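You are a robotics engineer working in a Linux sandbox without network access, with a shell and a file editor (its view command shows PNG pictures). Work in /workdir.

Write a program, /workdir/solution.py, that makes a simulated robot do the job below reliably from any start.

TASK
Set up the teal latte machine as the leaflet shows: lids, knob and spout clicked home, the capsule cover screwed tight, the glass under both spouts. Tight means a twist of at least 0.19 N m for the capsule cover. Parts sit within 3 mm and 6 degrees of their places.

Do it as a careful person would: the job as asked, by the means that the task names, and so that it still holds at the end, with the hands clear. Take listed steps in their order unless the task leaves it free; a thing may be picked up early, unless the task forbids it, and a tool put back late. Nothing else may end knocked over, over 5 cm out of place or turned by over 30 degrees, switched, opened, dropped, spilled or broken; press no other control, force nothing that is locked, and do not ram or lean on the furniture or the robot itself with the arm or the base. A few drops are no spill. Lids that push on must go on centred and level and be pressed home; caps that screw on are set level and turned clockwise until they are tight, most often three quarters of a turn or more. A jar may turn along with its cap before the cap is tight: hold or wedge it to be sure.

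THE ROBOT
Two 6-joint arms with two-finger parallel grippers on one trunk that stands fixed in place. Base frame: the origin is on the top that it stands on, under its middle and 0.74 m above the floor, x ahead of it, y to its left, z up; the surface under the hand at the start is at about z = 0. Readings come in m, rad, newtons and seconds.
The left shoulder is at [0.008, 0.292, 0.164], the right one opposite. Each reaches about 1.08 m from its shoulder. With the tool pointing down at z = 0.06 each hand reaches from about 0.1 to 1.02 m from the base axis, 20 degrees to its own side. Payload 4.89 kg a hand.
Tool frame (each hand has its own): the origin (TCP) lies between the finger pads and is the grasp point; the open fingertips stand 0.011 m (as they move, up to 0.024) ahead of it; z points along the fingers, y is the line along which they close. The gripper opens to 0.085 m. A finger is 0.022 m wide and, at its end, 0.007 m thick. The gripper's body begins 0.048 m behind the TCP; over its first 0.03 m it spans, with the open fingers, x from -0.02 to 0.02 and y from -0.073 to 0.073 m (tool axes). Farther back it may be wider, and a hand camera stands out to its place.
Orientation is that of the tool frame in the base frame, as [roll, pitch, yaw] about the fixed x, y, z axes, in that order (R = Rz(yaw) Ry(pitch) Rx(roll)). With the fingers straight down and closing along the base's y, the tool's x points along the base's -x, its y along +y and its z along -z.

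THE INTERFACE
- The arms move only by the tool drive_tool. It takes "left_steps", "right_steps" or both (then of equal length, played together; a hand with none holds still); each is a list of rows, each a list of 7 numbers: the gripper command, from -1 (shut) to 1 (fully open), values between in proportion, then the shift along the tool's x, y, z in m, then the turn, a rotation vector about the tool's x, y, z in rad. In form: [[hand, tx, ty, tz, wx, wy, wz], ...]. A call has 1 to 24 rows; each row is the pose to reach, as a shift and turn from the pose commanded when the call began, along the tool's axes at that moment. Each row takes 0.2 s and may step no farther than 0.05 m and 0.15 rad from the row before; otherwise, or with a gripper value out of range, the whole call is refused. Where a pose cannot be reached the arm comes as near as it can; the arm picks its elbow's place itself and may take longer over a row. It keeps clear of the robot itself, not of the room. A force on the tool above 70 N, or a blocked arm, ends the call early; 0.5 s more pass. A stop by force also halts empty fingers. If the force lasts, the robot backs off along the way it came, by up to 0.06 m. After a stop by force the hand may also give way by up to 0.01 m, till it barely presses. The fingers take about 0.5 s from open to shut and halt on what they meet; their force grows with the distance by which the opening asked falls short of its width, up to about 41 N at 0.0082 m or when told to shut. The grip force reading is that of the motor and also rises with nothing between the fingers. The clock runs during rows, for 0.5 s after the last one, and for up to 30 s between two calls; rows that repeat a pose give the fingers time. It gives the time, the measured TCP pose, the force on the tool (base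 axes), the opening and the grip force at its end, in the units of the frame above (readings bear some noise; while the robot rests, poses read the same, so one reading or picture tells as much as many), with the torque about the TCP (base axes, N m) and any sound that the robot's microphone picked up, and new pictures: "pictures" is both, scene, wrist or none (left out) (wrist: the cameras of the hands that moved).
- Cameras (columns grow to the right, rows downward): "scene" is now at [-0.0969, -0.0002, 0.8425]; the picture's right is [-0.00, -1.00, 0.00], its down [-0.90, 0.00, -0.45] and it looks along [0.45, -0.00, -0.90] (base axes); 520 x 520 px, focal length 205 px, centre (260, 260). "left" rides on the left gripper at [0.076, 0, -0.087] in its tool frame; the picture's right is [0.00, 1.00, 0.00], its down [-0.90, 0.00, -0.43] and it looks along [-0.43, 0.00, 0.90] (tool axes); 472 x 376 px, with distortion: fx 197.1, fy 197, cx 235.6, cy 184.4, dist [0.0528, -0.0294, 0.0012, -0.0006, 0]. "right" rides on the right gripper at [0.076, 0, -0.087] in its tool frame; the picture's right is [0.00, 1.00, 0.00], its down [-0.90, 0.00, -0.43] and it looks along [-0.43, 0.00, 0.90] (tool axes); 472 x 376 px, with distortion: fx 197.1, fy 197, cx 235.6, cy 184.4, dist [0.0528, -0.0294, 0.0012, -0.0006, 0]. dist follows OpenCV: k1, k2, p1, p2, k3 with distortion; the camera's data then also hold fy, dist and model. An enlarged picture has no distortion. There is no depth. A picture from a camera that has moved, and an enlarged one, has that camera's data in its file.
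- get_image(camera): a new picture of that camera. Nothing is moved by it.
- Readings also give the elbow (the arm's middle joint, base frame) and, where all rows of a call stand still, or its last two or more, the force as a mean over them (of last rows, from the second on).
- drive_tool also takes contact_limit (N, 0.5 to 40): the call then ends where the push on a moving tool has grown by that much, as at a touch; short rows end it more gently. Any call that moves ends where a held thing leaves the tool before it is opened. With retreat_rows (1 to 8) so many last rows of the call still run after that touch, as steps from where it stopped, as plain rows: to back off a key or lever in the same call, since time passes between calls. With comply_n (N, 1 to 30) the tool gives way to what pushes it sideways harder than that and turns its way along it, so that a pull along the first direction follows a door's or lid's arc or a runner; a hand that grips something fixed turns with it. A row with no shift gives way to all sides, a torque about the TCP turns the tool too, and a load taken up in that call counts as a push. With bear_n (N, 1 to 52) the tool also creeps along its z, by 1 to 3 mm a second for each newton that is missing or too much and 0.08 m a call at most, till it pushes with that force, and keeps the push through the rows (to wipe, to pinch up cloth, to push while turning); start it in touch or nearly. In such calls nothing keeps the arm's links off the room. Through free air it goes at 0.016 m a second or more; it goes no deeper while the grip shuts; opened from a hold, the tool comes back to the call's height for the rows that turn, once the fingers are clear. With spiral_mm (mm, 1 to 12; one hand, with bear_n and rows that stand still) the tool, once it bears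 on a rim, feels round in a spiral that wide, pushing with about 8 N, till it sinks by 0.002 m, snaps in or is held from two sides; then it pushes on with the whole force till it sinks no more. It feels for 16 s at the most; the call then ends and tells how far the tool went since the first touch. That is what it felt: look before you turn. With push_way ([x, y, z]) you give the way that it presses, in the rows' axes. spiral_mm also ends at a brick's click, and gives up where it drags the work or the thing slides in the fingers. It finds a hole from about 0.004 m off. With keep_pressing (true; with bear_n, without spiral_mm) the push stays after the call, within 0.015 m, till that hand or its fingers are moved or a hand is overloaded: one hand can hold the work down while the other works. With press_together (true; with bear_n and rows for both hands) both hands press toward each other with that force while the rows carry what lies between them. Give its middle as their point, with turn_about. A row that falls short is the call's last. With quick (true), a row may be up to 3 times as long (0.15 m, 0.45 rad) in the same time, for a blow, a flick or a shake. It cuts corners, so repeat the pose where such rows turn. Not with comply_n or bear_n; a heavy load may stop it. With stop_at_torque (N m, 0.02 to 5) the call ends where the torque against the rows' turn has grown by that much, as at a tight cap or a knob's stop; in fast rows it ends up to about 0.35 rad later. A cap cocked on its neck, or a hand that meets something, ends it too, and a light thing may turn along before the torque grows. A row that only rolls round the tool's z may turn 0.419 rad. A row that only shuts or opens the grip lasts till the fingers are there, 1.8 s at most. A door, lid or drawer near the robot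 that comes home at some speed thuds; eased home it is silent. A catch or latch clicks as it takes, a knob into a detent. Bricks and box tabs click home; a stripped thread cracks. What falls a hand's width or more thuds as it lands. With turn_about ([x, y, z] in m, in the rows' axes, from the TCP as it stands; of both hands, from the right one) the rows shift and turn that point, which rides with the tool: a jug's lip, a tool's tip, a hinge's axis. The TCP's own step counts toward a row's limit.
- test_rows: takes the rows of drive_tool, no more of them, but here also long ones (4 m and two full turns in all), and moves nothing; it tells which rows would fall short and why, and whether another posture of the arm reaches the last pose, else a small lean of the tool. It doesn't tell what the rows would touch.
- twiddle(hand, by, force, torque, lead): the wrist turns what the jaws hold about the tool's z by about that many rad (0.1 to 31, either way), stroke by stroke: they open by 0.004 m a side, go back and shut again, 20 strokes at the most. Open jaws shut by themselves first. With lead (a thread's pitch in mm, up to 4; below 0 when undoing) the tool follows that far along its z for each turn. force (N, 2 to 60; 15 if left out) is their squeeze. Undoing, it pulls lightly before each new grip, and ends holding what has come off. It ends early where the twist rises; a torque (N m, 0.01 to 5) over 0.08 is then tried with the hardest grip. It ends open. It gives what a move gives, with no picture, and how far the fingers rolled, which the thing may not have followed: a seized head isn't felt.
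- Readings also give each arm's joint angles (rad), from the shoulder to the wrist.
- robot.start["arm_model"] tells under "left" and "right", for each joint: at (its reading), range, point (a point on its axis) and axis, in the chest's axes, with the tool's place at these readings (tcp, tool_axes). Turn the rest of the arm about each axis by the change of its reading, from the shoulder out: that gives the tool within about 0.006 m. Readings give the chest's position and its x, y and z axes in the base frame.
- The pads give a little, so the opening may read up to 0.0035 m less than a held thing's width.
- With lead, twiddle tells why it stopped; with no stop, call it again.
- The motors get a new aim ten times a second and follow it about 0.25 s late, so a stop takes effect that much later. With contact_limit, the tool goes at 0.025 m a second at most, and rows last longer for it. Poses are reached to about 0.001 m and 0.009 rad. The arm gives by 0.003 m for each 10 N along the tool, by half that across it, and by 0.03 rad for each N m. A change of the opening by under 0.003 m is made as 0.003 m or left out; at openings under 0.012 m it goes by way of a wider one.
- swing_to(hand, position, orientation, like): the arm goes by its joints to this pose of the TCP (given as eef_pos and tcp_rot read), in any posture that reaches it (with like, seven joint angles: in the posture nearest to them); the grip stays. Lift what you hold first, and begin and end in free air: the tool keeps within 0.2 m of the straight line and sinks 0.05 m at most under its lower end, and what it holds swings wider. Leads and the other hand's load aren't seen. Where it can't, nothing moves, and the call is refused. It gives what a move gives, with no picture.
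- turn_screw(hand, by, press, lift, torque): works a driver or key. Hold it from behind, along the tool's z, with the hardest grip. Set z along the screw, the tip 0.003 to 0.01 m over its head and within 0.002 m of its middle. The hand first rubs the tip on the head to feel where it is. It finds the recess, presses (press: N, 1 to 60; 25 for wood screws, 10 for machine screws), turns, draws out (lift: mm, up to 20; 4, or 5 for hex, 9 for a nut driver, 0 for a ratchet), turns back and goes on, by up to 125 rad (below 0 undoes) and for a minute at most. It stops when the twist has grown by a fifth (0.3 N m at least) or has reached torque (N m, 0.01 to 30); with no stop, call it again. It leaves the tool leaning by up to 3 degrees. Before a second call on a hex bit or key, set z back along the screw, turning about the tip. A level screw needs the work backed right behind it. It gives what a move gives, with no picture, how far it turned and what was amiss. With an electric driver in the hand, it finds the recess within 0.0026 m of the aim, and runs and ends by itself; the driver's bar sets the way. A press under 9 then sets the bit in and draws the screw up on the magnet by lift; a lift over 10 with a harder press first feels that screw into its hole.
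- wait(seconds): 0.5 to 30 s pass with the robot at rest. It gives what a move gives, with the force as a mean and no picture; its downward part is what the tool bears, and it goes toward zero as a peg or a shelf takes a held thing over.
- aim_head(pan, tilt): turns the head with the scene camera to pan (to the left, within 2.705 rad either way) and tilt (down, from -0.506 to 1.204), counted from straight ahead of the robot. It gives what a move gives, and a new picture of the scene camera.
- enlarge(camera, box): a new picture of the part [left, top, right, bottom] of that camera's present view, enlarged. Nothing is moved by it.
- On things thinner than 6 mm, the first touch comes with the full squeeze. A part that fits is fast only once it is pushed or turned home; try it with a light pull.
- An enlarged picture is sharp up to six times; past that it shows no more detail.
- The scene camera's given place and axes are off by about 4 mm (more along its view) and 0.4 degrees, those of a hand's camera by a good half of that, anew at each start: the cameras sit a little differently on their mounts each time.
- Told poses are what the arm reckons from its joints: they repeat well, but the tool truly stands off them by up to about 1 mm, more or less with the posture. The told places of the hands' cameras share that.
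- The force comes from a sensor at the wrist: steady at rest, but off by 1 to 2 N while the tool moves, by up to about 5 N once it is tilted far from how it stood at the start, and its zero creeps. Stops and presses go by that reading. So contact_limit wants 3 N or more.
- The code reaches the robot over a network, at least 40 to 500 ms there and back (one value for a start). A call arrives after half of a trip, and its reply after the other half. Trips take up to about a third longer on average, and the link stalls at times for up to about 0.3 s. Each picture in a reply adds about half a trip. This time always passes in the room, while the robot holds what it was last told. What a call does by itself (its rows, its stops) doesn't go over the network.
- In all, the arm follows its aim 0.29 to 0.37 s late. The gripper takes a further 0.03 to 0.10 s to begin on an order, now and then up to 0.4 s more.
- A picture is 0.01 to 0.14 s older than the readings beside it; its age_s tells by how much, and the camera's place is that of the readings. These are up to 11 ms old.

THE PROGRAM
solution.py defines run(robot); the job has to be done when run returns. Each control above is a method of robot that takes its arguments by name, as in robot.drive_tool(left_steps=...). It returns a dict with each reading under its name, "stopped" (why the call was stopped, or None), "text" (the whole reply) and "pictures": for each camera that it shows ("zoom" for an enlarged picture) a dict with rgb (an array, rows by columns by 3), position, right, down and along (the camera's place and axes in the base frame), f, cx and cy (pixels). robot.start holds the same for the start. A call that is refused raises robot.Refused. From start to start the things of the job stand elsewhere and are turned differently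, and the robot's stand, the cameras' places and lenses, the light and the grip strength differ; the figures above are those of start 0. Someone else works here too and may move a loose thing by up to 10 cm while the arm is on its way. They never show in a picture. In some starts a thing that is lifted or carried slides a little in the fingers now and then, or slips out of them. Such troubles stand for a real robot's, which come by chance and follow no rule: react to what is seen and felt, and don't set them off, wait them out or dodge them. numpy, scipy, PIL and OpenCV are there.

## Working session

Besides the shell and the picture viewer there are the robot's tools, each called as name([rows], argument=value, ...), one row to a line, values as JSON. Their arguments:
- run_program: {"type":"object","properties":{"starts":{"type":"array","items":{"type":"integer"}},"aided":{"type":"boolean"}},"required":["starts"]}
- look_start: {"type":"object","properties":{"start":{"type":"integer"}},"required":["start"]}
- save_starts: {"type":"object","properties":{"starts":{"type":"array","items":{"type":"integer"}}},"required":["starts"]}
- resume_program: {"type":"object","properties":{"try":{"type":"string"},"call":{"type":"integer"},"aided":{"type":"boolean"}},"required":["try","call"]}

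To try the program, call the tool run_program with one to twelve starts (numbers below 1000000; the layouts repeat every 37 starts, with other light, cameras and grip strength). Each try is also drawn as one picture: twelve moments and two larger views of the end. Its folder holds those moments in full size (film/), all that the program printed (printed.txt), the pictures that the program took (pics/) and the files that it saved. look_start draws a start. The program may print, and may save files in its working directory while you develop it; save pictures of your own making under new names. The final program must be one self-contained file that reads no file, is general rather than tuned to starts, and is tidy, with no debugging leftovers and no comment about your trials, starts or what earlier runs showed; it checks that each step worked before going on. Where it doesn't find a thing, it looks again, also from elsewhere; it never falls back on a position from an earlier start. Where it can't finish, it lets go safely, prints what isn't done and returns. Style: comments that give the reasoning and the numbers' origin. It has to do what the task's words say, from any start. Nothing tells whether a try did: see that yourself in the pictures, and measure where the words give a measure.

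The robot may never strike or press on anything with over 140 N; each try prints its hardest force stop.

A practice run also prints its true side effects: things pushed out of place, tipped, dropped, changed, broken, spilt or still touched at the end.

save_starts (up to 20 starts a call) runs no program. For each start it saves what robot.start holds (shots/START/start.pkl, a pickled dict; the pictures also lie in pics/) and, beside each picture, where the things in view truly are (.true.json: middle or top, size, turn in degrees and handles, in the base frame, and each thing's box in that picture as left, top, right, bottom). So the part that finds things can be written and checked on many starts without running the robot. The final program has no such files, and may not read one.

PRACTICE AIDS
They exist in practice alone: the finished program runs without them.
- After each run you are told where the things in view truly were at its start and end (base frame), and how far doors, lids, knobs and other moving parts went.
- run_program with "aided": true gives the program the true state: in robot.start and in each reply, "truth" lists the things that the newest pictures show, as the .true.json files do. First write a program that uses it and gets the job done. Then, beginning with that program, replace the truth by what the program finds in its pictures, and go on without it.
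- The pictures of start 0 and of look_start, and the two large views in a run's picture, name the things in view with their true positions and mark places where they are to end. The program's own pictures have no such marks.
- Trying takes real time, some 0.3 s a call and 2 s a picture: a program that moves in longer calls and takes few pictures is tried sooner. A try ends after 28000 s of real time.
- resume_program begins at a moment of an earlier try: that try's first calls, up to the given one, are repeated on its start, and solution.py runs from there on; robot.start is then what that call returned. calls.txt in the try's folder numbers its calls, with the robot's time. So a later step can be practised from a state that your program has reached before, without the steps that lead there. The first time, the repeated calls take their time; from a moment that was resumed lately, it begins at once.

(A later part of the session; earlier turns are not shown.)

```bash
cd /workdir && cat src/h_plan.py src/i_look.py
```

```text
# --------------------------------------------------------------- planning

# rest: the idle arm's joints. tool: the pose, in the part's frame, of the grip as it is turned for taking.
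# spot: where on the bench the part goes (None: into its seat), spin: how it is turned there.
Plan = namedtuple('Plan', 'cost part hand rest grip tool spot spin')

# Room between each finger and a part, on the way to it and from it.
PLAY = 6 * MM
# The tray is let into its bay this far out, so that the fingers stay in front of the machine.
TRAY_OUT = 26 * MM
# An idle arm holds its hand high: (pan in degrees towards the middle, lift, elbow).
RESTS = np.array([(pan * DEG, lift, elbow, lift + elbow, math.pi / 2, 0) for pan, lift, elbow in
                  ((0, -.25, 1.7), (0, -.7, 1.95), (-25, -.25, 1.7), (-25, -.7, 1.95), (20, -.15, 1.55), (25, -.7, 1.95),
                   (0, -.15, 1.35), (0, -1.05, 2.05), (25, -1.05, 2.05), (50, -1.05, 2.05), (20, .15, .9),
                   (45, -.1, 1.), (45, .25, .75), (45, -.4, 1.1), (60, -.05, .75), (60, .3, .5), (75, 0, .6))])


def opened(width):
    return min(.085, width + 2 * PLAY)


def chain(corners, count):
    """Poses along the straight lines between these."""
    return [corners[0]] + [between(a, b, k / count) for a, b in zip(corners, corners[1:]) for k in range(1, count + 1)]


def hover(part, pose, tool):
    """The tool above its grip on a part, with the fingertips 35 mm higher than the part."""
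    tool = pose @ tool
    return raised(tool, part.shape.heights(pose)[1] + .035 - apply(tool, (0, 0, fingertip(.085)))[2])


def backed(tool):
    """The tool drawn back so far that its fingers are clear of what they held."""
    return tool @ shift(z=-.05)


class Planner(Cell):
    """Works out which hand takes a part, how, and what has to make way first."""

    def __init__(self, robot):
        super().__init__(robot)
        self.failures = Counter()

    def loose(self, places):
        return {part: places[part] for part in PARTS if part in places and part not in self.seated + list(IN_BLOCK)}

    def seat_of(self, part, host=None):
        """Where the hand lets go of a part, by its host's place or by this pose of the host."""
        seat = (self.places[part.host] if host is None else host) @ part.seat
        return seat @ shift(y=-TRAY_OUT) if part is TRAY else seat

    def way_in(self, part, goal):
        """A part's poses on its way to a goal: where it is looked at, just before it enters, and there."""
        def off(front, height):
            return shift(*self.places.get(MACHINE, goal)[:3, :3] @ (0, -front, height)) @ goal

        if on_bench(part, goal):
            return [raised(goal, .04), raised(goal, 4 * MM), goal]
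        if part is GLASS:
            # It slides in from the front, sinking as it goes: the milk spout passes only 5 mm over its rim.
            return [off(.08, 4.5 * MM), off(0, 2 * MM), goal]
        # The hand is too tall to lift the grid straight over the tray, under the machine's head.
        return [off(.02 * (part is GRID), part.depth + .035), off(0, part.depth + 3 * MM), goal]

    def tray_push(self, hand, places):
        """The shut fingers' poses above the tray's front, before it, and where it is home; or None."""
        machine, fingers = self.places[MACHINE], hand_balls(0)[0]
        ways = []
        for lean, spin in itertools.product((12, 22), (0, 45, -45, 90, -90)):
            tool = tool_at((3 * MM, 0, .018), 90 * DEG, lean * DEG, 0) @ turn(z=spin * DEG)
            middles = apply(tool, fingers[:, :3])
            foremost = (middles[:, 1] + fingers[:, 3])[middles[:, 2] < .032].max()
            ways.append([machine @ shift(0, -.082 - foremost - front, height) @ tool
                         for front, height in ((TRAY_OUT + 6 * MM, .05), (TRAY_OUT + 6 * MM, 0), (0, 0))])
        space = Space(hand, without(places, TRAY), self.other(hand), None)
        gaps = space.line_gaps([chain(way, 3) for way in ways], 0)
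        return ways[gaps.argmax()] if gaps.max() > 3 * MM else None

    def fingertip_press(self, hand, part):
        """The shut fingers' poses above a part's top and on it; or None."""
        top, ways = apply(self.places[part], (0, 0, part.height)), []
        for tilt, yaw in itertools.product((0, 12, -12, 25, -25), range(0, 360, 30)):
            # A tilted hand presses with the lower corner of its pads, 11 mm off their middle.
            tool = tool_at(top, yaw * DEG, tilt * DEG, 0) @ shift(x=-11 * MM * np.sign(tilt))
            ways.append([raised(tool, .03), tool])
        gaps = Space(hand, without(self.places, part), self.other(hand), self.other(hand).joints).line_gaps(ways, 0)
        costs = np.arange(len(ways)) // 12 + .2 * np.abs(hand.solve([way[0] for way in ways]) - hand.joints).sum(1)
        costs = np.where(gaps > 3 * MM, costs + .01 / np.maximum(gaps, 1e-4), np.inf)
        return ways[costs.argmin()] if np.isfinite(costs.min()) else None

    def rests(self, hand):
        """The postures in which this arm may idle, its present one first."""
        rests = RESTS[self.space(hand, beside=False).gaps(RESTS, .085, hand.load) > .012]
        return sorted(rests, key=lambda rest: np.abs(rest - hand.joints).max() > .05) or [hand.joints]

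    def options(self, part, pose, grips, places, line):
        """For each hand and each grip that has room along line(tool): the cost, the part's turn, and the line.

        'pose' is where the part is when it is taken or let go.
        """
        spaces = {hand: Space(hand, without(places, part), self.other(hand), None) for hand in self.hands}
        out = {}
        for grip in grips:
            # The fingers come from above, and they close level on a part that lies.
            rises = [(pose @ spin @ grip.tool)[2] for spin in part.turns]
            spins = [spin for spin, rise in zip(part.turns, rises)
                     if rise[2] < -.3 and (abs(rise[1]) < .1 or not fallen(pose))]
            lines = [line(spin @ grip.tool) for spin in spins]
            for hand in self.hands if lines else ():
                gaps = spaces[hand].line_gaps(lines, opened(grip.width))
                pan, _, elbow, _, _, roll = hand.solve([poses[-1] for poses in lines]).T
                strain = .15 * np.abs(roll) + 3 * np.maximum(np.abs(elbow - 1.7) - .7, 0) + 1.5 * np.maximum(pan - .8, 0)
                costs = np.where(gaps > 2.5 * MM, .02 / np.maximum(gaps, 1e-4) + strain, np.inf)
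                best = costs.argmin()
                if np.isfinite(costs[best]):
                    out[hand, grip] = costs[best], spins[best], lines[best]
        return out

    def takes(self, part, places):
        pose = places[part]
        return self.options(part, pose, part.fallen_grips if fallen(pose) else part.grips, places,
                            lambda tool: chain([hover(part, pose, tool), pose @ tool], 3))

    def puts(self, part, goal, places, takes):
        """The options for bringing a part to a goal, among these pairs of a hand and a grip."""
        way = chain(self.way_in(part, goal), 3)
        hulls = np.array([apply(pose, part.shape.hull) for pose in way])
        if clearance(hulls, self.loose(without(places, part))).min() < 4 * MM:
            return {}
        if not on_bench(part, goal):
            # The cover is turned about the tool's axis, and a push across that axis bends the wrist.
            steepest = 0 if part is COVER else 15 if part.catch and part not in IN_BLOCK else 90
            hands = [hand for hand in self.hands if part is not TRAY or self.tray_push(hand, places)]
            takes = [(hand, grip) for hand, grip in takes if hand in hands and grip.tilt <= steepest]
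        out = self.options(part, goal, dict.fromkeys(grip for _, grip in takes), places,
                           lambda tool: [pose @ tool for pose in way] + [backed(goal @ tool)])
        return {pair: out[pair] for pair in takes if pair in out}

    def plan(self, part, spot=None, taken=None):
        """The best way to bring a part to this spot, or else to its seat; or None.

        It is taken from its place, unless it has been taken by an earlier plan.
        """
        goal = self.seat_of(part) if spot is None else spot
        takes = ({(taken.hand, taken.grip): (0, taken.tool @ inv(taken.grip.tool), [taken.hand.pose])} if taken
                 else self.takes(part, self.places))
        plans, beside = [], {}
        for (hand, grip), put in self.puts(part, goal, self.places, takes).items():
            if hand not in beside:
                beside[hand] = [(rest, Space(hand, {}, self.other(hand), rest)) for rest in self.rests(self.other(hand))]
            take = takes[hand, grip]
            cost = take[0] + put[0] + grip.cost + self.failures[hand, grip] ** 2 + self.failures[hand, part]
            joints = hand.solve(take[2] + put[2])
            clear = ((order, rest) for order, (rest, space) in enumerate(beside[hand])
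                     if space.gaps(joints, .085).min() > 5 * MM)
            plans += [Plan(cost + .3 * order, part, hand, rest, grip, take[1] @ grip.tool, spot, put[1] @ inv(take[1]))
                      for order, rest in itertools.islice(clear, 2)]
        feasible = []
        for plan in sorted(plans, key=lambda plan: plan.cost)[:8]:
            hand = plan.hand
            above, entry = hand.solve([takes[hand, plan.grip][2][0], self.way_in(part, goal @ plan.spin)[0] @ plan.tool])
            there, back = (Space(hand, places, self.other(hand), plan.rest)
                           for places in (self.places, without(self.places, part)))
            way = back.route(above, entry, plan.grip.width, (part, inv(plan.tool)))
            if way is not None and (taken or there.route(hand.joints, above, .085) is not None):
                # A load that slips from high up may land anyhow, so 0.1 m of height count like 15 degrees of tilt.
                heights = carried(hand.links(way)[0], inv(plan.tool)[None, :3, 3])[..., 2]
                feasible.append(plan._replace(cost=plan.cost + 10 * heights.max()))
            if len(feasible) > 3:
                break
        return min(feasible, key=lambda plan: plan.cost, default=None)

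    def spots(self, part, here, rest):
        """Poses in which a part may wait on the bench in this rest, the roomiest and those nearest to 'here' first."""
        if part in IN_BLOCK and not fallen(rest):
            # It can't stand, but in a hole. In its own, with its arm swung past the knob, the spout has most room.
            for yaw in (140, 133, 147) if part is SPOUT and part.host in self.seated else ():
                yield raised(self.seat_of(part), part.catch) @ turn(z=yaw * DEG)
            for yaw in range(0, 360, 45) if BLOCK in self.places else ():
                yield self.places[BLOCK] @ shift(*IN_BLOCK[part][:3, 3]) @ turn(z=yaw * DEG)
            return
        radius = np.hypot(*apply(rest, part.shape.hull)[:, :2].T).max()
        points = np.array([(x, y, .01) for x in np.arange(.1, .53, .02) for y in np.arange(-.44, .47, .02)])
        room = clearance(points, without(self.places, part, BENCH)) - radius
        for hand in self.hands:
            # The shoulder sweeps 0.22 m round the arm's foot.
            room = np.minimum(room, np.hypot(*(points - hand.base * hand.mirror)[:, :2].T) - .2 - radius / 2)
        # The lane in front of the bay stays free for the tray, the grid and the glass.
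        machine = self.places.get(MACHINE, np.eye(4))
        u, v = apply(inv(machine), points)[:, :2].T
        room = np.minimum(room, np.maximum(np.abs(u) - .06, -v - .17) - radius)
        away = np.hypot(*(points - here[:3, 3])[:, :2].T)
        merit = np.minimum(room, .07) - .04 * away
        yaws = (0, 90, 45, -45, 180, -90, 135, -135)[:8 if fallen(rest) else 4 if len(part.turns) < 3 else 1]
        for _ in range(5):
            best = points[merit.argmax()]
            if room[merit.argmax()] < .015:
                return
            for yaw in yaws:
                yield standing(*best[:2], yaw_of(machine) + yaw * DEG) @ rest
            merit[np.hypot(*(points - best)[:, :2].T) < .07] = -1

    def aside(self, part, helps, rest=np.eye(4)):
        """A plan that sets a loose part down on a free spot where it helps; or None."""
        takes = self.takes(part, self.places)
        for spot in self.spots(part, self.places[part], rest) if takes else ():
            if self.puts(part, spot, self.places, takes) and helps({**self.places, part: spot}):
                if plan := self.plan(part, spot):
                    return plan
        return None

    def parking(self, hand):
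        """A pose on the bench at which this hand can set down what it holds; or None."""
        part, held = hand.load[0], (hand, Grip(inv(hand.load[1]), hand.width, 0, 0))
        # If it fits none of its rests, it is let down as it hangs from upright fingers.
        hanging = turn(y=math.pi) @ hand.load[1]
        hanging = raised(hanging, max(-part.shape.heights(hanging)[0], fingertip(hand.width)))
        for rest in [np.eye(4), *(rest for rest, _ in part.falls), hanging]:
            for spot in self.spots(part, hand.load_pose, rest):
                for _, spin, _ in self.puts(part, spot, self.places, [held]).values():
                    if self.route(hand, hand.solve(hand.carrying_to(self.way_in(part, spot @ spin)[0]))[0]) is not None:
                        return spot @ spin
        return None

    def reaches(self, part, goal, places):
        """Whether one grip serves both to take a part and to bring it to a goal."""
        return bool(self.puts(part, goal, places, self.takes(part, places)))

    def righting(self, part, twice=True):
        """A plan that turns a fallen part towards its feet, or else lays it where that can be done; or None."""
        def onward(places):
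            supposed = copy.copy(self)
            supposed.places = places
            return supposed.plan(part) or supposed.righting(part, False)

        lean = lean_of(self.places[part])
        for rest in sorted([np.eye(4)] + [rest for rest, _ in part.falls], key=lean_of):
            if lean_of(rest) < lean - .1:
                plan = self.aside(part, bool, rest)
            else:
                plan = twice and lean_of(rest) < lean + .1 and self.aside(part, onward, rest)
            if plan:
                return plan
        return None

    def detour(self, part):
        """A plan for a move to a free spot that brings this part nearer to its seat; or None.

        The part itself may wait there, turned for a better grip, or what stands in its way.
        """
        goal = self.seat_of(part)

        def direct(places):
            return self.reaches(part, goal, places)

        def by_a_spot(places):
            return bool(self.takes(part, places)
                        and self.puts(part, goal, places, list(itertools.product(self.hands, part.grips))))

        if fallen(self.places[part]):
            plan = self.righting(part)
        else:
            plan = part not in IN_BLOCK and by_a_spot(self.places) and self.aside(part, direct)
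        if plan:
            return plan
        # What is in the way shows when the loose parts are put back, the farthest first, on a bare bench.
        loose = self.loose(without(self.places, part))
        places, blocking = without(self.places, *loose), []
        works = direct if direct(places) else by_a_spot
        ends = np.array([self.places[part][:2, 3], goal[:2, 3]])
        nearest = sorted(loose, key=lambda other: np.hypot(*(ends - loose[other][:2, 3]).T).min())
        for other in nearest[::-1] if works(places) else ():
            if works({**places, other: loose[other]}):
                places[other] = loose[other]
            else:
                blocking.insert(0, other)
        # If those are hemmed in themselves, their neighbours go first.
        for other in blocking + [other for other in nearest[:4] if blocking and other not in blocking]:
            plan = self.aside(other, lambda after: works({**places, other: after[other]}))
            if plan:
                return plan
        return None


# -------------------------------------------------------------- surveying

# A square of the bench, to be searched in one picture, and the places of such squares.
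PATCH = Thing('patch', Shape().mark(110, 110, 0, 10).mark(55, 55, 0, 10))
PATCHES = [shift(x, y) for x in (.1, .3, .5) for y in (-.42, -.22, -.02, .18, .36, .54)]
# From this merit on, a guess is worth a close look.
HUNCH = .33


class Surveyor(Planner):
    """Finds the things: the scene camera gives hunches, which a hand's camera confirms."""

    def __init__(self, robot):
        super().__init__(robot)
        self.ready = False
        self.unfound = set()

    def idle(self, hand, rests):
        """Bring an arm into one of these rests; if need be, the other arm makes way first."""
        other = self.other(hand)
        for aside in [other.joints, *self.rests(other)[:5]]:
            if self.gets_to(other, [aside]) and self.gets_to(hand, rests):
                return
        raise Trouble(f'no free way for the {hand.side} hand')

    def retire(self, *hands):
        for hand in hands:
            self.idle(hand, self.rests(hand)[:6])

    # --- looking

    def middle_view(self):
        """The scene camera's view of the middle of the bench, up to the leaflet's height."""
        return self.look(None, [(x, y, z) for x, z in ((.2, 0), (.72, .38)) for y in (-.3, .32)], 0)

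    def tiles(self):
        """The scene camera's view of the whole bench, in six pictures that overlap."""
        return [self.look(None, [(x + a, y + b, 0) for a in (-.17, .17) for b in (-.19, .19)], 0)
                for x in (.15, .45) for y in (-.34, .02, .38)]

    def glance(self, thing, pose, hands, margin):
        """A picture of a thing by the first of these cameras that has it in sight as it stands; or None."""
        for hand in hands:
            view = self.outlook(hand)
            sight = view.pose[:3, 3] - pose[:3, 3]
            # At six times, a hand's camera has 1.8 pixels to the millimetre at 0.65 m.
            near = hand is None or norm(sight) < min(.65, 1.5 * sight[2])
            if near and visible(view, thing.shape, pose) > (.6 if thing is MACHINE else .9):
                return self.look(hand, apply(pose, thing.shape.hull), margin)
        return None

    def eye_at(self, hand, point, distance, heading, slant):
        """The tool pose from which the hand's camera looks at this point, this far off the vertical.

        The point is put 15 degrees above the picture's middle, where the fingers don't hide it.
        """
        sight = unit(hand.camera.on_carrier[:3, :3] @ (0, -math.tan(15 * DEG), 1))
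        tool = turn(z=heading) @ turn(y=math.pi - slant + math.asin(-sight[0]))
        return shift(*point) @ tool @ shift(*-(hand.camera.on_carrier[:3, 3] + distance * sight))

    def go_and_see(self, hand, thing, pose, margin, headings=np.arange(8) * 45 * DEG, distance=.38):
        """A picture of a thing from the place that shows most of it for the least way; or None."""
        self.retire(self.other(hand))
        points = apply(pose, thing.shape.hull)
        # Seen from 24 degrees off the vertical, both the top and the sides of a thing show well.
        slants, headings = np.transpose(list(itertools.product(np.array([24, 12, 36]) * DEG, headings)))
        joints = hand.solve([self.eye_at(hand, (points.min(0) + points.max(0)) / 2, distance, heading, slant)
                             for slant, heading in zip(slants, headings)])
        free = self.space(hand).gaps(joints, hand.width, hand.load) > .025
        ways = np.abs(joints - hand.joints) @ (1, 1, 1, .5, .5, .3) + 4 * np.abs(slants - 24 * DEG)
        merits = {k: visible(self.outlook(hand, joints[k]), thing.shape, pose) - .02 * ways[k]
                  for k in np.flatnonzero(free)}
        best = [joints[k] for k in sorted(merits, key=merits.get, reverse=True)[:3] if merits[k] > .2]
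        return self.look(hand, points, margin) if self.gets_to(hand, best) else None

    def close_look(self, thing, pose, margin):
        """A picture of a thing by a hand's camera, a free and near one if it can be; or None."""
        hands = sorted(self.hands, key=lambda hand: (bool(hand.load), norm(hand.base * hand.mirror - pose[:3, 3])))
        return (self.glance(thing, pose, hands, margin)
                or next(filter(None, (self.go_and_see(hand, thing, pose, margin) for hand in hands)), None))

    # --- the cameras' mounts

    def calibrate(self, hand):
        """Find how the hand's camera really sits, from views of the machine from three sides."""
        machine = self.places[MACHINE]
        headings = yaw_of(machine) + (90 - hand.mirror[1] * np.array([0, -80, 80])) * DEG
        views = list(filter(None, (self.go_and_see(hand, MACHINE, machine, .02, heading + np.array([0, -.3, .3]), .33)
                                   for heading in headings)))
        terms = [(view, MACHINE.shape, lambda x, view=view: inv(view.told @ nudge(x[6:])) @ machine @ nudge(x[:6]))
                 for view in views]
        spread = np.r_[(10, 10, .3, .03, .03, 1) * MM_DEG, (3.5, 3.5, 3.5, .25, .25, .25) * MM_DEG]
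        # By the scene camera the machine may be 20 mm off, as far as from one of its edges to the next.
        starts = [np.zeros(6)] + [x for view in views for x in hunt(view, MACHINE.shape, machine, spread[:6], machine)[:2]]
        x, met = max((fit(terms, spread, (7, 5, 3, 2, 1.2, .8, .8), np.r_[start, np.zeros(6)]) for start in starts),
                     key=lambda result: result[1])
        if len(views) < 2 or met < SEEN:
            raise Trouble(f'the {hand.side} camera does not show the machine where it was found')
        hand.camera.mount[:] = x[6:]
        self.places[MACHINE] = machine @ nudge(x[:6])

    def get_bearings(self):
        """Find the machine and the leaflet, and by the machine how the three cameras sit."""
        for thing in (MACHINE, LEAFLET, ROOM):
            self.places.pop(thing, None)
        views = [self.middle_view()]
        for hand in (*self.hands, None):
            for worth, thing, pose in candidates(self.attitudes([MACHINE, LEAFLET]), views):
                if worth > FOUND and vacant(thing, pose, self.places):
                    self.places.setdefault(thing, pose)
            if MACHINE in self.places and LEAFLET in self.places:
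                break
            if hand is None:
                raise Trouble('the machine and its leaflet are not both in sight')
            self.retire(hand)
            views = [self.middle_view(), self.look(hand, [(.2, -.5, 0), (.2, .5, 0), (.7, 0, .4)], 0)]
        self.places[ROOM] = self.places[LEAFLET]
        # The hunches keep the shoulders off the tall things while the hands go round the machine.
        self.hunches = []
        self.suspect(self.tiles())
        guessed = self.places[MACHINE]
        for hand in self.hands:
            self.calibrate(hand)
        self.retire(*self.hands)
        view, machine = self.middle_view(), self.places[MACHINE]
        # The scene camera's error shifts all things about alike.
        error = shift(*machine[:3, 3] - guessed[:3, 3])
        self.hunches = [(thing, error @ pose) for thing, pose in self.hunches]
        start = np.r_[(inv(view.told) @ error @ view.pose)[:3, 3], view.mount[3:]]
        mount, met = fit([(view, MACHINE.shape, lambda x: inv(view.told @ nudge(x)) @ machine)],
                         (4, 4, 6, .4, .4, .4) * MM_DEG, (5, 5, 3, 2, 1.2, 1), start)
        if met < SEEN:
            raise Trouble('the scene camera does not show the machine where the hands saw it')
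        self.scene.mount[:] = mount
        self.places[ROOM] = self.places[LEAFLET] = refit(
            view, LEAFLET.shape, error @ self.places[LEAFLET], (6, 6, .5, .05, .05, .5) * MM_DEG, (10, 7, 5, 3, 2))[0]
        self.ready = True

    # --- keeping track

    def suspect(self, views):
        self.hunches += [(thing, pose) for worth, thing, pose in candidates(self.attitudes(self.missing()), views)
                         if worth > HUNCH]

    def review(self):
        """Someone else works here too: see that what stands loose, and is in sight, has stayed where it was."""
        for thing, pose in without(self.places, BENCH, MAST, LEAFLET, ROOM).items():
            view = on_bench(thing, pose) and self.glance(thing, pose, [*self.hands, None], .015)
            if view:
                found, met, _ = judge([view], thing, pose)
                if met < .4 or norm(found[:3, 3] - pose[:3, 3]) > 5 * MM:
                    self.lose(thing, pose)

    def follow_hunches(self):
        """Take a close look at each hunch, and keep what that shows."""
        while hunches := self.open_hunches():
            thing, pose = hunches[0]
            view = self.close_look(thing, pose, .04)
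            self.tried.append((thing, pose))
            if not view:
                continue
            view.places = without(self.with_seated({**self.places, thing: pose}), thing)
            worth, thing, found = identify(view, self.attitudes(self.missing()), (thing, pose))
            # Far from the picture's middle, only a very good fit is taken without a second look.
            aside = norm((middle_of(thing, found) - middle_of(*hunches[0]))[:2, 3]) > .015
            if worth > (.7 if aside else FOUND):
                self.places[thing] = found
                self.with_seated(self.places)
            elif aside and worth > HUNCH:
                self.hunches.insert(0, (thing, found))

    def survey(self, part):
        """Know where everything is. What has been searched for in vain is searched for again when its turn comes."""
        if self.ready:
            self.review()
        else:
            self.get_bearings()
        self.follow_hunches()
        sought = set(self.missing()) - self.unfound | {MACHINE, part}
        for patch in [None] + sorted(PATCHES, key=lambda patch: min(norm(patch[:3, 3] - point) for point in self.trail)):
            if not sought & set(self.missing()):
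                break
            if patch is None:
                self.retire(*[hand for hand in self.hands if not hand.load])
            self.suspect([self.middle_view(), *self.tiles()] if patch is None
                         else list(filter(None, [self.close_look(PATCH, patch, .03)])))
            self.follow_hunches()
        self.hunches, self.tried, self.unfound = [], [], set(self.missing())
        for thing in {MACHINE, part} & self.unfound:
            # Next time it is also looked for lying down.
            self.dropped.add(thing)
            self.failures[thing] += 1
            raise Trouble(f'the {thing.name} is nowhere to be seen')
```

```bash
cd /workdir && cat src/j_job.py; cat tools/dv.py; cat dev/t95.py
```

```text
# ---------------------------------------------------------------- the job

# Where a part lands on its seat's rim, it is tried at these offsets (m), in steps smaller than the tightest fit.
# The fingers centre it between them, so it is likelier to be off along the pads (x).
PECKS = sorted(((.9 * MM * (i + j % 2 / 2), .8 * MM * j) for i in range(-5, 5) for j in range(-3, 4)),
               key=lambda peck: math.hypot(peck[0] / 1.6, peck[1]))[:40]


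class Job(Surveyor):

    # --- measuring

    def measure(self, hand, part, afresh=False):
        """Put a loose part's place right by a close look, or give it up if it isn't there."""
        pose = self.places[part]
        view = self.look(hand, apply(pose, part.shape.hull))
        view.places = without(self.places, part)
        # The tube, where it stands just in front of the lens, hides a whole part.
        if visible(view, part.shape, pose) < .2:
            return
        if afresh:
            # From some sides it can't be told which way a lying part's mouth points.
            lying = [attitude for attitude in self.attitudes([part]) if fallen(attitude[1])]
            _, _, self.places[part] = identify(view, lying, (part, pose))
            if lean_of(inv(pose) @ self.places[part]) > 30 * DEG:
                raise Trouble(f'the {part.name} lies otherwise than it seemed')
        self.places[part], met = locate(view, part, pose)
        # The earlier look was good to 4 mm. A part that has been moved may still fit with some of its edges.
        if met < .45 or norm((middle_of(part, self.places[part]) - middle_of(part, pose))[:3, 3]) > 8 * MM:
            self.lose(part, pose)
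            raise Trouble(f'the {part.name} does not show where it was')

    def measure_load(self, hand):
        """See how the load sits in the fingers, where it may have slid. If the picture doesn't tell, touch will."""
        part, pose = hand.load[0], hand.load_pose
        view = self.look(hand, apply(pose, part.shape.hull), .02)
        pads = hand.pose @ shift(z=fingertip(hand.width) - 7 * MM)
        found, met = seek(view, part.shape, pose, BY_ITS_HEAD if part in IN_BLOCK else IN_HAND, pads)
        if met > .4 and visible(view, part.shape, pose) > .5:
            hand.load = part, inv(hand.pose) @ found

    def measure_seat(self, hand, part):
        """The seat as this camera sees it from here.

        The load is measured from the same place, so the errors of camera and arm cancel out.
        """
        host = self.places[part.host]
        reach = max(part.radius + .015, .045)
        mouth = apply(host @ part.seat, [(x, y, part.depth) for x in (-reach, reach) for y in (-reach, reach)])
        view = self.look(hand, mouth, 0)
        # By itself a dark or a clear host can mislead, so the machine is first fitted with all that sits on it.
        seen = inv(view.pose) @ host
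        x, met = fit([(view, thing.shape, lambda x, there=inv(host) @ self.places[thing]: seen @ nudge(x) @ there)
                      for thing in (MACHINE, *self.seated)], AS_A_WHOLE, (5, 3, 2, 1.2, .8, .8))
        # If the machine has just been found anew, it is this picture that is poor.
        if met < .4 and not self.failures[MACHINE, part]:
            self.failures[MACHINE, part] += 1
            self.lose(MACHINE, self.places[MACHINE])
            raise Trouble('the machine does not show where it was')
        closer, met = refit(view, part.host.shape, host @ nudge(x), WITH_PLAY, (2, 1, .8, .8))
        return self.seat_of(part, closer if met > SEEN else host @ nudge(x))

    def measure_hole(self, hand, part, spot):
        """The hole in which a part is to wait: its own seat, if the spot lies that high, or else that in the block."""
        if spot[2, 3] > BLOCK.height:
            return self.measure_seat(hand, part)
        self.measure(hand, BLOCK)
        return self.places[BLOCK] @ IN_BLOCK[part]

    # --- taking

    def grasp(self, plan):
        part, hand, width = plan.part, plan.hand, plan.grip.width
        self.idle(self.other(hand), [plan.rest])
        self.travel(hand, hover(part, self.places[part], plan.tool))
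        self.jaws(hand, opened(width))
        self.measure(hand, part, afresh=fallen(self.places[part]))
        goal = self.places[part] @ plan.tool
        self.go(hand, hover(part, self.places[part], plan.tool))
        self.line(hand, goal, contact_limit=5)
        # The lowest grips leave only a millimetre under the fingers, so a touch at the very end is the bench.
        if norm(hand.pose[:3, 3] - goal[:3, 3]) > 3 * MM:
            self.lose(part, self.places[part])
            raise Trouble(f'the fingers met something on their way down to the {part.name}')
        # Someone may have moved it meanwhile, so the last look comes just before the fingers shut.
        self.measure(hand, part)
        pose = self.places[part]
        self.settle(hand, pose @ plan.tool, within=.4 * MM)
        # The capsule is thin and gets half the squeeze.
        self.jaws(hand, width - (4 * MM if part is CAPSULE else 10 * MM))
        if not hand.opening + MM < hand.width < width + 2 * MM:
            self.jaws(hand, opened(width))
            self.lose(part, pose)
            raise Trouble(f'the fingers did not meet the {part.name}')
        hand.load = part, inv(hand.pose) @ self.places.pop(part)

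    def take(self, plan):
        self.grasp(plan)
        self.go(plan.hand, hover(plan.part, plan.hand.load_pose, plan.tool), .012)
        self.measure_load(plan.hand)

    # --- placing

    def set_down(self, hand, spot):
        """Lower the load onto this spot of the bench till it touches, or into the hole there, and let go."""
        part = hand.load[0]
        self.travel(hand, hand.carrying_to(self.way_in(part, spot)[0]), .05)
        self.measure_load(hand)
        if on_bench(part, spot):
            self.go(hand, hand.carrying_to(raised(spot, 8 * MM)), 8 * MM, contact_limit=5)
            self.line(hand, hand.carrying_to(raised(spot, -.02)), 2 * MM, contact_limit=4)
        else:
            spot = standing(*self.measure_hole(hand, part, spot)[:2, 3], yaw_of(spot), spot[2, 3])
            self.insert(hand, part, spot)
        pose = kept_level(part, spot, hand.load_pose)
        try:
            self.let_go(hand)
        finally:
            self.places[part] = pose
            # What is laid on its side may roll or tip, and has to be found anew.
            if fallen(pose) or part in self.dropped:
                self.dropped.add(part)
                self.lose(part, pose)

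    def put(self, plan):
        part, hand = plan.part, plan.hand
        self.idle(self.other(hand), [plan.rest])
        # The machine may have been moved meanwhile, by up to 0.1 m.
        self.travel(hand, hand.carrying_to(self.way_in(part, self.seat_of(part) @ plan.spin)[0]), .11)
        self.measure_load(hand)
        goal = self.measure_seat(hand, part) @ plan.spin
        if part is GLASS:
            # It has only millimetres to spare over the grid's edge, and may have slid down in the fingers.
            self.go(hand, hand.carrying_to(self.way_in(part, goal)[0]), contact_limit=5)
        self.insert(hand, part, goal)
        try:
            if part is COVER:
                self.screw(hand)
            elif part.catch and plan.grip in part.grips:
                # The pads hold some 25 N along them before they slide.
                self.press(hand, 18)
        finally:
            # Whatever goes wrong now, a pull at the part would take its host along.
            self.let_go(hand)
        self.places[part] = goal
        self.finish(hand, part, shift(*self.places[MACHINE][:3, 1] * TRAY_OUT * (part is TRAY)) @ goal)

    def finish(self, hand, part, home):
        """Bring a part that has entered its seat to this pose, and check it."""
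        if part is TRAY:
            self.slide_tray(hand)
        elif part.catch and part is not COVER and not self.fast:
            self.press_with_fingertips(hand, part)
        self.places[part] = home
        found = self.check(hand, part, home)
        # What looks the same turned by half counts as unturned, since further seats go by its axes.
        seat = self.places[part.host] @ part.seat
        self.places[part] = seat @ turn(z=yaw_of(inv(seat) @ found) * (part is COVER))
        self.seated.append(part)

    def insert(self, hand, part, goal):
        """Lower the load till it lies in its seat, or on its catch. Where it meets the rim, try beside."""
        def entered():
            """The glass just stands on the grid. Other parts must be about halfway from rim to catch."""
            slack = np.clip(.4 * (part.depth - part.catch), 2 * MM, 5 * MM) if part.depth else 5 * MM
            return hand.load_pose[2, 3] - goal[2, 3] < part.catch + slack

        # A push far from the pads would tip the part in the fingers; a thin stem may rub as it goes in.
        limit = 7 if part in (TUBE, KNOB, SPOUT) and np.hypot(*inv(hand.load[1])[:2, 3]) < .035 else 4
        for peck in PECKS[:1] * 2 + PECKS[1:] * bool(part.depth):
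            _, entry, there = self.way_in(part, shift(*apply(turn(z=hand.pads_yaw), (*peck, 0))) @ goal)
            self.go(hand, hand.carrying_to(entry), 8 * MM, contact_limit=5)
            self.settle(hand, hand.carrying_to(entry), hand.load[1][:3, 3])
            self.line(hand, hand.carrying_to(raised(there, -3 * MM)), 1.5 * MM, contact_limit=limit)
            if not entered():
                self.measure_load(hand)
            if entered():
                return
            self.go(hand, raised(hand.pose, entry[2, 3] - hand.load_pose[2, 3]), 5 * MM)
        raise Trouble(f'the {part.name} does not go into its seat')

    def press(self, hand, force):
        """Push down till there is a click or this force. The arm gives, so that 3 mm add 7 N."""
        start, free, asked = hand.pose, hand.force[2], 0
        while not self.fast and hand.force[2] - free < force and asked < (force / 2 + 3) * MM:
            asked += 3 * MM
            if self.drive(hand, [raised(hand.pose, -k * MM) for k in (1, 2, 3, 3, 3)])['stopped']:
                return
        if asked:
            # Rows count from the pose that was asked for: this only takes the strain off the arm.
            self.line(hand, raised(hand.pose, asked - (start[2, 3] - hand.pose[2, 3])), 4 * MM)

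    def press_with_fingertips(self, hand, part):
        """Push a part home from above, with more than the 45 N that the stiffest catch takes."""
        way = self.fingertip_press(hand, part)
        if way is None:
            raise Trouble(f'no room to press the {part.name} home')
        self.jaws(hand, 0)
        self.travel(hand, way[0])
        for _ in range(2):
            self.go(hand, raised(way[1], 6 * MM), contact_limit=5)
            self.line(hand, raised(way[1], -4 * MM), 1.5 * MM, contact_limit=4)
            self.press(hand, 50)
            self.go(hand, way[0])
            if self.fast:
                return

    def screw(self, hand):
        """Turn the cover till it is tight: 0.3 N m, half as much again as is asked for."""
        rolled = 0
        for _ in range(4):
            text = self.call('twiddle', hand=hand.side, by=6.3, force=25, torque=.3, lead=2)['text']
            rolled += float(re.search(r'rolled: ([-\d.]+)', text)[1])
            if 'torque asked' in text:
                break
        self.fast = 'torque asked' in text and rolled > 1.5 * math.pi
        if not self.fast:
            # Tight after less than three quarters of a turn, it sits cocked; never tight, it has missed the thread.
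            self.call('twiddle', hand=hand.side, by=-min(rolled, 9) - 2, force=25, lead=-2)
            raise Trouble('the capsule cover has not run down its thread')

    def let_go(self, hand):
        if hand.load:
            self.places[hand.load[0]], hand.load = hand.load_pose, None
        self.jaws(hand, opened(hand.width + MM))
        self.go(hand, backed(hand.pose), .012)

    def slide_tray(self, hand):
        way = self.tray_push(hand, self.places)
        if way is None:
            raise Trouble('no room to push the drip tray in')
        above, before, home = way
        self.jaws(hand, 0)
        self.travel(hand, above)
        self.go(hand, before, contact_limit=5)
        self.line(hand, between(before, home, 1.12), 2.5 * MM, contact_limit=5)
        self.go(hand, between(hand.pose, before, .3))
        self.go(hand, raised(hand.pose, .06))

    def check(self, hand, part, goal):
        """See that a part has stayed in its seat, if need be by a second look from elsewhere. Gives its pose."""
        if hand.opening < .01:
            self.jaws(hand, .085)
        # The cover's handle may have come to point anywhere.
        spins = part.turns[:12] if part is COVER else [np.eye(4)]
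        view = self.look(hand, apply(goal, part.shape.hull))
        for again in (False, True):
            view = again and self.go_and_see(hand, part, goal, .012, distance=.25) or view
            pose = max((goal @ spin for spin in spins), key=lambda pose: refit(view, part.shape, pose, LET_GO[0])[1])
            found, met = seek(view, part.shape, pose, LET_GO, middle_of(part, pose), doubt=.08)
            off = inv(goal) @ found
            # Without a click, only its height can tell that a part is past its catch. The cover has to be tight.
            past = not part.catch or part is not COVER and off[2, 3] < part.catch / 2
            askew = lean_of(off) if len(part.turns) > 2 else norm(rotvec(off))
            placed = met > .4 and norm(off[:2, 3]) < 2.4 * MM and abs(off[2, 3]) < 3 * MM and askew < 4.5 * DEG
            if placed and past or self.fast and (placed or again):
                return found
        self.places[part] = found
        if met < SEEN:
            self.lose(part, goal)
        raise Trouble(f'the {part.name} does not sit in its place')

    # --- the whole job

    def back_off(self):
        """Bring a hand that is among things out into free air: up, back along itself, or out of the bay."""
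        for hand in self.hands:
            space = self.space(hand)
            here = space.gaps(hand.joints, hand.width, hand.load)[0]
            if here < .015 or hand.pose[2, 3] < .12:
                lines = [chain([hand.pose, shift(*length * way) @ hand.pose], 5)[1:]
                         for way in (UP, -hand.pose[:3, 2], np.array([-1, 0, .03])) for length in (.07, .03)]
                gaps = np.array([space.gaps(hand.solve(line), hand.width, hand.load) for line in lines])
                merits = np.where(gaps.min(1) > min(here, 0) - 2 * MM, gaps.sum(1), -np.inf)
                if np.isfinite(merits.max()):
                    self.line(hand, lines[merits.argmax()][-1], .01, contact_limit=10)

    def choose(self, part):
        """The plan that puts a part in, or that makes way for it; if need be, with both arms out of the way."""
        for _ in range(2):
            if plan := self.plan(part) or self.detour(part):
                return plan
            self.retire(*self.hands)
        return None

    def home_of(self, part):
        """Where a part that has entered its seat, and is not held, has to end; or None."""
        for spin in part.turns if part in self.places else ():
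            seat = self.places[part.host] @ part.seat
            x, y, z = apply(inv(seat), self.places[part][:3, 3])
            if (abs(x) < 4 * MM and -4 * MM - TRAY_OUT * (part is TRAY) < y < 4 * MM and z < part.catch + 3 * MM
                    and norm(rotvec(inv(seat @ spin) @ self.places[part])) < 10 * DEG):
                return seat @ spin
        return None

    def hand_on(self, plan, tries):
        """Bring a load to where it was to go, by what is known now; or else set it down, to be taken afresh."""
        onward = self.plan(plan.part, plan.spot, plan) if tries < (4 if plan.part in IN_BLOCK else 2) else None
        if onward and onward.spot is None:
            self.put(onward)
        elif onward:
            self.idle(self.other(plan.hand), [onward.rest])
            self.set_down(plan.hand, onward.spot @ onward.spin)
        elif (spot := self.parking(plan.hand)) is not None:
            self.set_down(plan.hand, spot)
        else:
            self.retire(*self.hands)
            raise Trouble(f'no room to set the {plan.part.name} down')

    def install(self, part):
        """Take a part to its seat and bring it home, setting aside what is in the way."""
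        plan, tries, troubled, self.fast = None, 0, False, False
        for _ in range(30):
            try:
                if troubled:
                    self.back_off()
                troubled = False
                self.survey(part)
                if plan and plan.hand.load:
                    self.hand_on(plan, tries)
                # What will not go home at the second time is taken out and put in afresh.
                elif plan and (home := self.home_of(part)) is not None and (self.fast or tries < 2):
                    self.finish(plan.hand, part, home)
                else:
                    plan, tries = self.choose(part), 0
                    if not plan:
                        break
                    self.take(plan)
            except Trouble as trouble:
                print(f'Trouble: {trouble}.')
                troubled, tries = True, tries + 1
                if plan:
                    self.failures.update([(plan.hand, plan.grip), (plan.hand, plan.part)])
                if max(self.failures[MACHINE], self.failures[part]) > 2:
                    break
            if part in self.seated:
                return
        raise Trouble(f'the {part.name} could not be fitted')

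    def wind_up(self):
        """Set down what is still held, and bring the hands clear."""
        self.wary |= bool(self.missing())
        for hand in sorted(self.hands, key=lambda hand: not hand.load):
            try:
                self.back_off()
                if hand.load and (spot := self.parking(hand)) is not None:
                    self.set_down(hand, spot)
                self.retire(hand)
            except Trouble as trouble:
                print(f'Trouble: {trouble}.')


def run(robot):
    job = Job(robot)
    try:
        for part in PARTS:
            job.install(part)
    except Exception as trouble:
        # Whatever the reason, the hands must not be left holding something, or among the things.
        print(f'Giving up: {trouble}.')
    job.wind_up()
    left = [part.name for part in PARTS if part not in job.seated]
    print(f'Not fitted: {", ".join(left)}.' if left else 'The latte machine is set up.')
import sys,pickle,glob,os
sys.path.insert(0,'/workdir/tools')
for _f in sorted(glob.glob('/workdir/src/*.py')):
    exec(compile(open(_f).read(),_f,'exec'))
from mont import mont
from PIL import Image
np.set_printoptions(precision=2,suppress=True,linewidth=170)
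def draw(view,items,scale=1,label='',reach=None):
    im=cv2.resize(view.rgb,None,fx=scale,fy=scale,interpolation=cv2.INTER_CUBIC).copy()
    for shape,seen in items:
        s,px,n,d,w=view.edges(shape,seen)
        for p in px:
            cv2.circle(im,tuple(np.round(((p+.5)*scale-.5)*8).astype(int)),6,(255,0,0),-1,cv2.LINE_AA,3)
    cv2.putText(im,label,(3,12),0,.42,(255,255,0),1,cv2.LINE_AA)
    return Image.fromarray(im)
exec(open('/workdir/dev/names.py').read())
BY_NAME={t.name:t for t in PARTS+[MACHINE,BLOCK,LEAFLET,ROOM,BENCH,MAST]}
def load_log(run):
    L=pickle.load(open(glob.glob(f'/workdir/runs/{run}*/log.pkl')[0],'rb'))
    for p in L: p['rgb']=cv2.imdecode(p['rgb'],cv2.IMREAD_UNCHANGED)
    return L
class Fake:
    def __init__(s,i=0): s.start=pickle.load(open(f'/workdir/shots/{i}/start.pkl','rb'))
def job_at(p,start=0):
    j=Job(Fake(start)); j.places={BY_NAME[k]:v for k,v in p['places'].items()}
    for h in j.hands:
        d=p['hands'][h.side]; h.pose=d['pose']; h.joints=d['joints']; h.width=d['width']; h.camera.mount[:]=d['mount']; h.camera.on_carrier=d.get('on_carrier',h.camera.on_carrier); h.load=d['load'] and (BY_NAME[d['load'][0]],d['load'][1])
    j.seated=[BY_NAME[n] for n in p.get('seated',[])]
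    j.dropped={BY_NAME[n] for n in p.get('dropped',[])}
    j.scene.mount[:]=p.get('scene_mount',0)
    if p['cam']=='scene': j.scene.on_carrier=Camera(p,np.eye(4)).on_carrier
    return j
def view_of(p,j=None):
    j=j or job_at(p); h=[h for h in j.hands if h.side==p['cam']]; h=h[0] if h else None
    return j,h,j.outlook(h,picture=p)
__name__='x'
exec(open('/workdir/dev/t2.py').read())
for i in map(int,sys.argv[1:]):
    j=Job(Fake(0)); j.places.update(true_places(layout(i).values()))
    for h in j.hands: h.joints=j.rests(h)[0]
    out=[]
    for part in PARTS:
        if part not in j.places: out.append(f'{part.name}: unknown'); j.places[part]=j.places[part.host]@part.seat; j.seated.append(part); continue
        for _ in range(5):
            t=time.time(); p=j.choose(part) if False else (j.plan(part) or j.detour(part))
            if not p: out.append(part.name+' NONE'); break
            G=goal_of(j,p); j.other(p.hand).joints=p.rest; p.hand.joints=p.hand.solve(backed(G@p.tool))[0]; j.places[p.part]=G
            out.append(f"{p.part.name.split()[-1]}{'*' if p.spot is not None else ''} {p.hand.side[0]} {p.cost:.1f} t{p.grip.tilt:.0f} {time.time()-t:.1f}s")
            if p.spot is None: break
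        j.places[part]=j.places[part.host]@part.seat; j.seated.append(part)
    print(i,' | '.join(out),flush=True)
```

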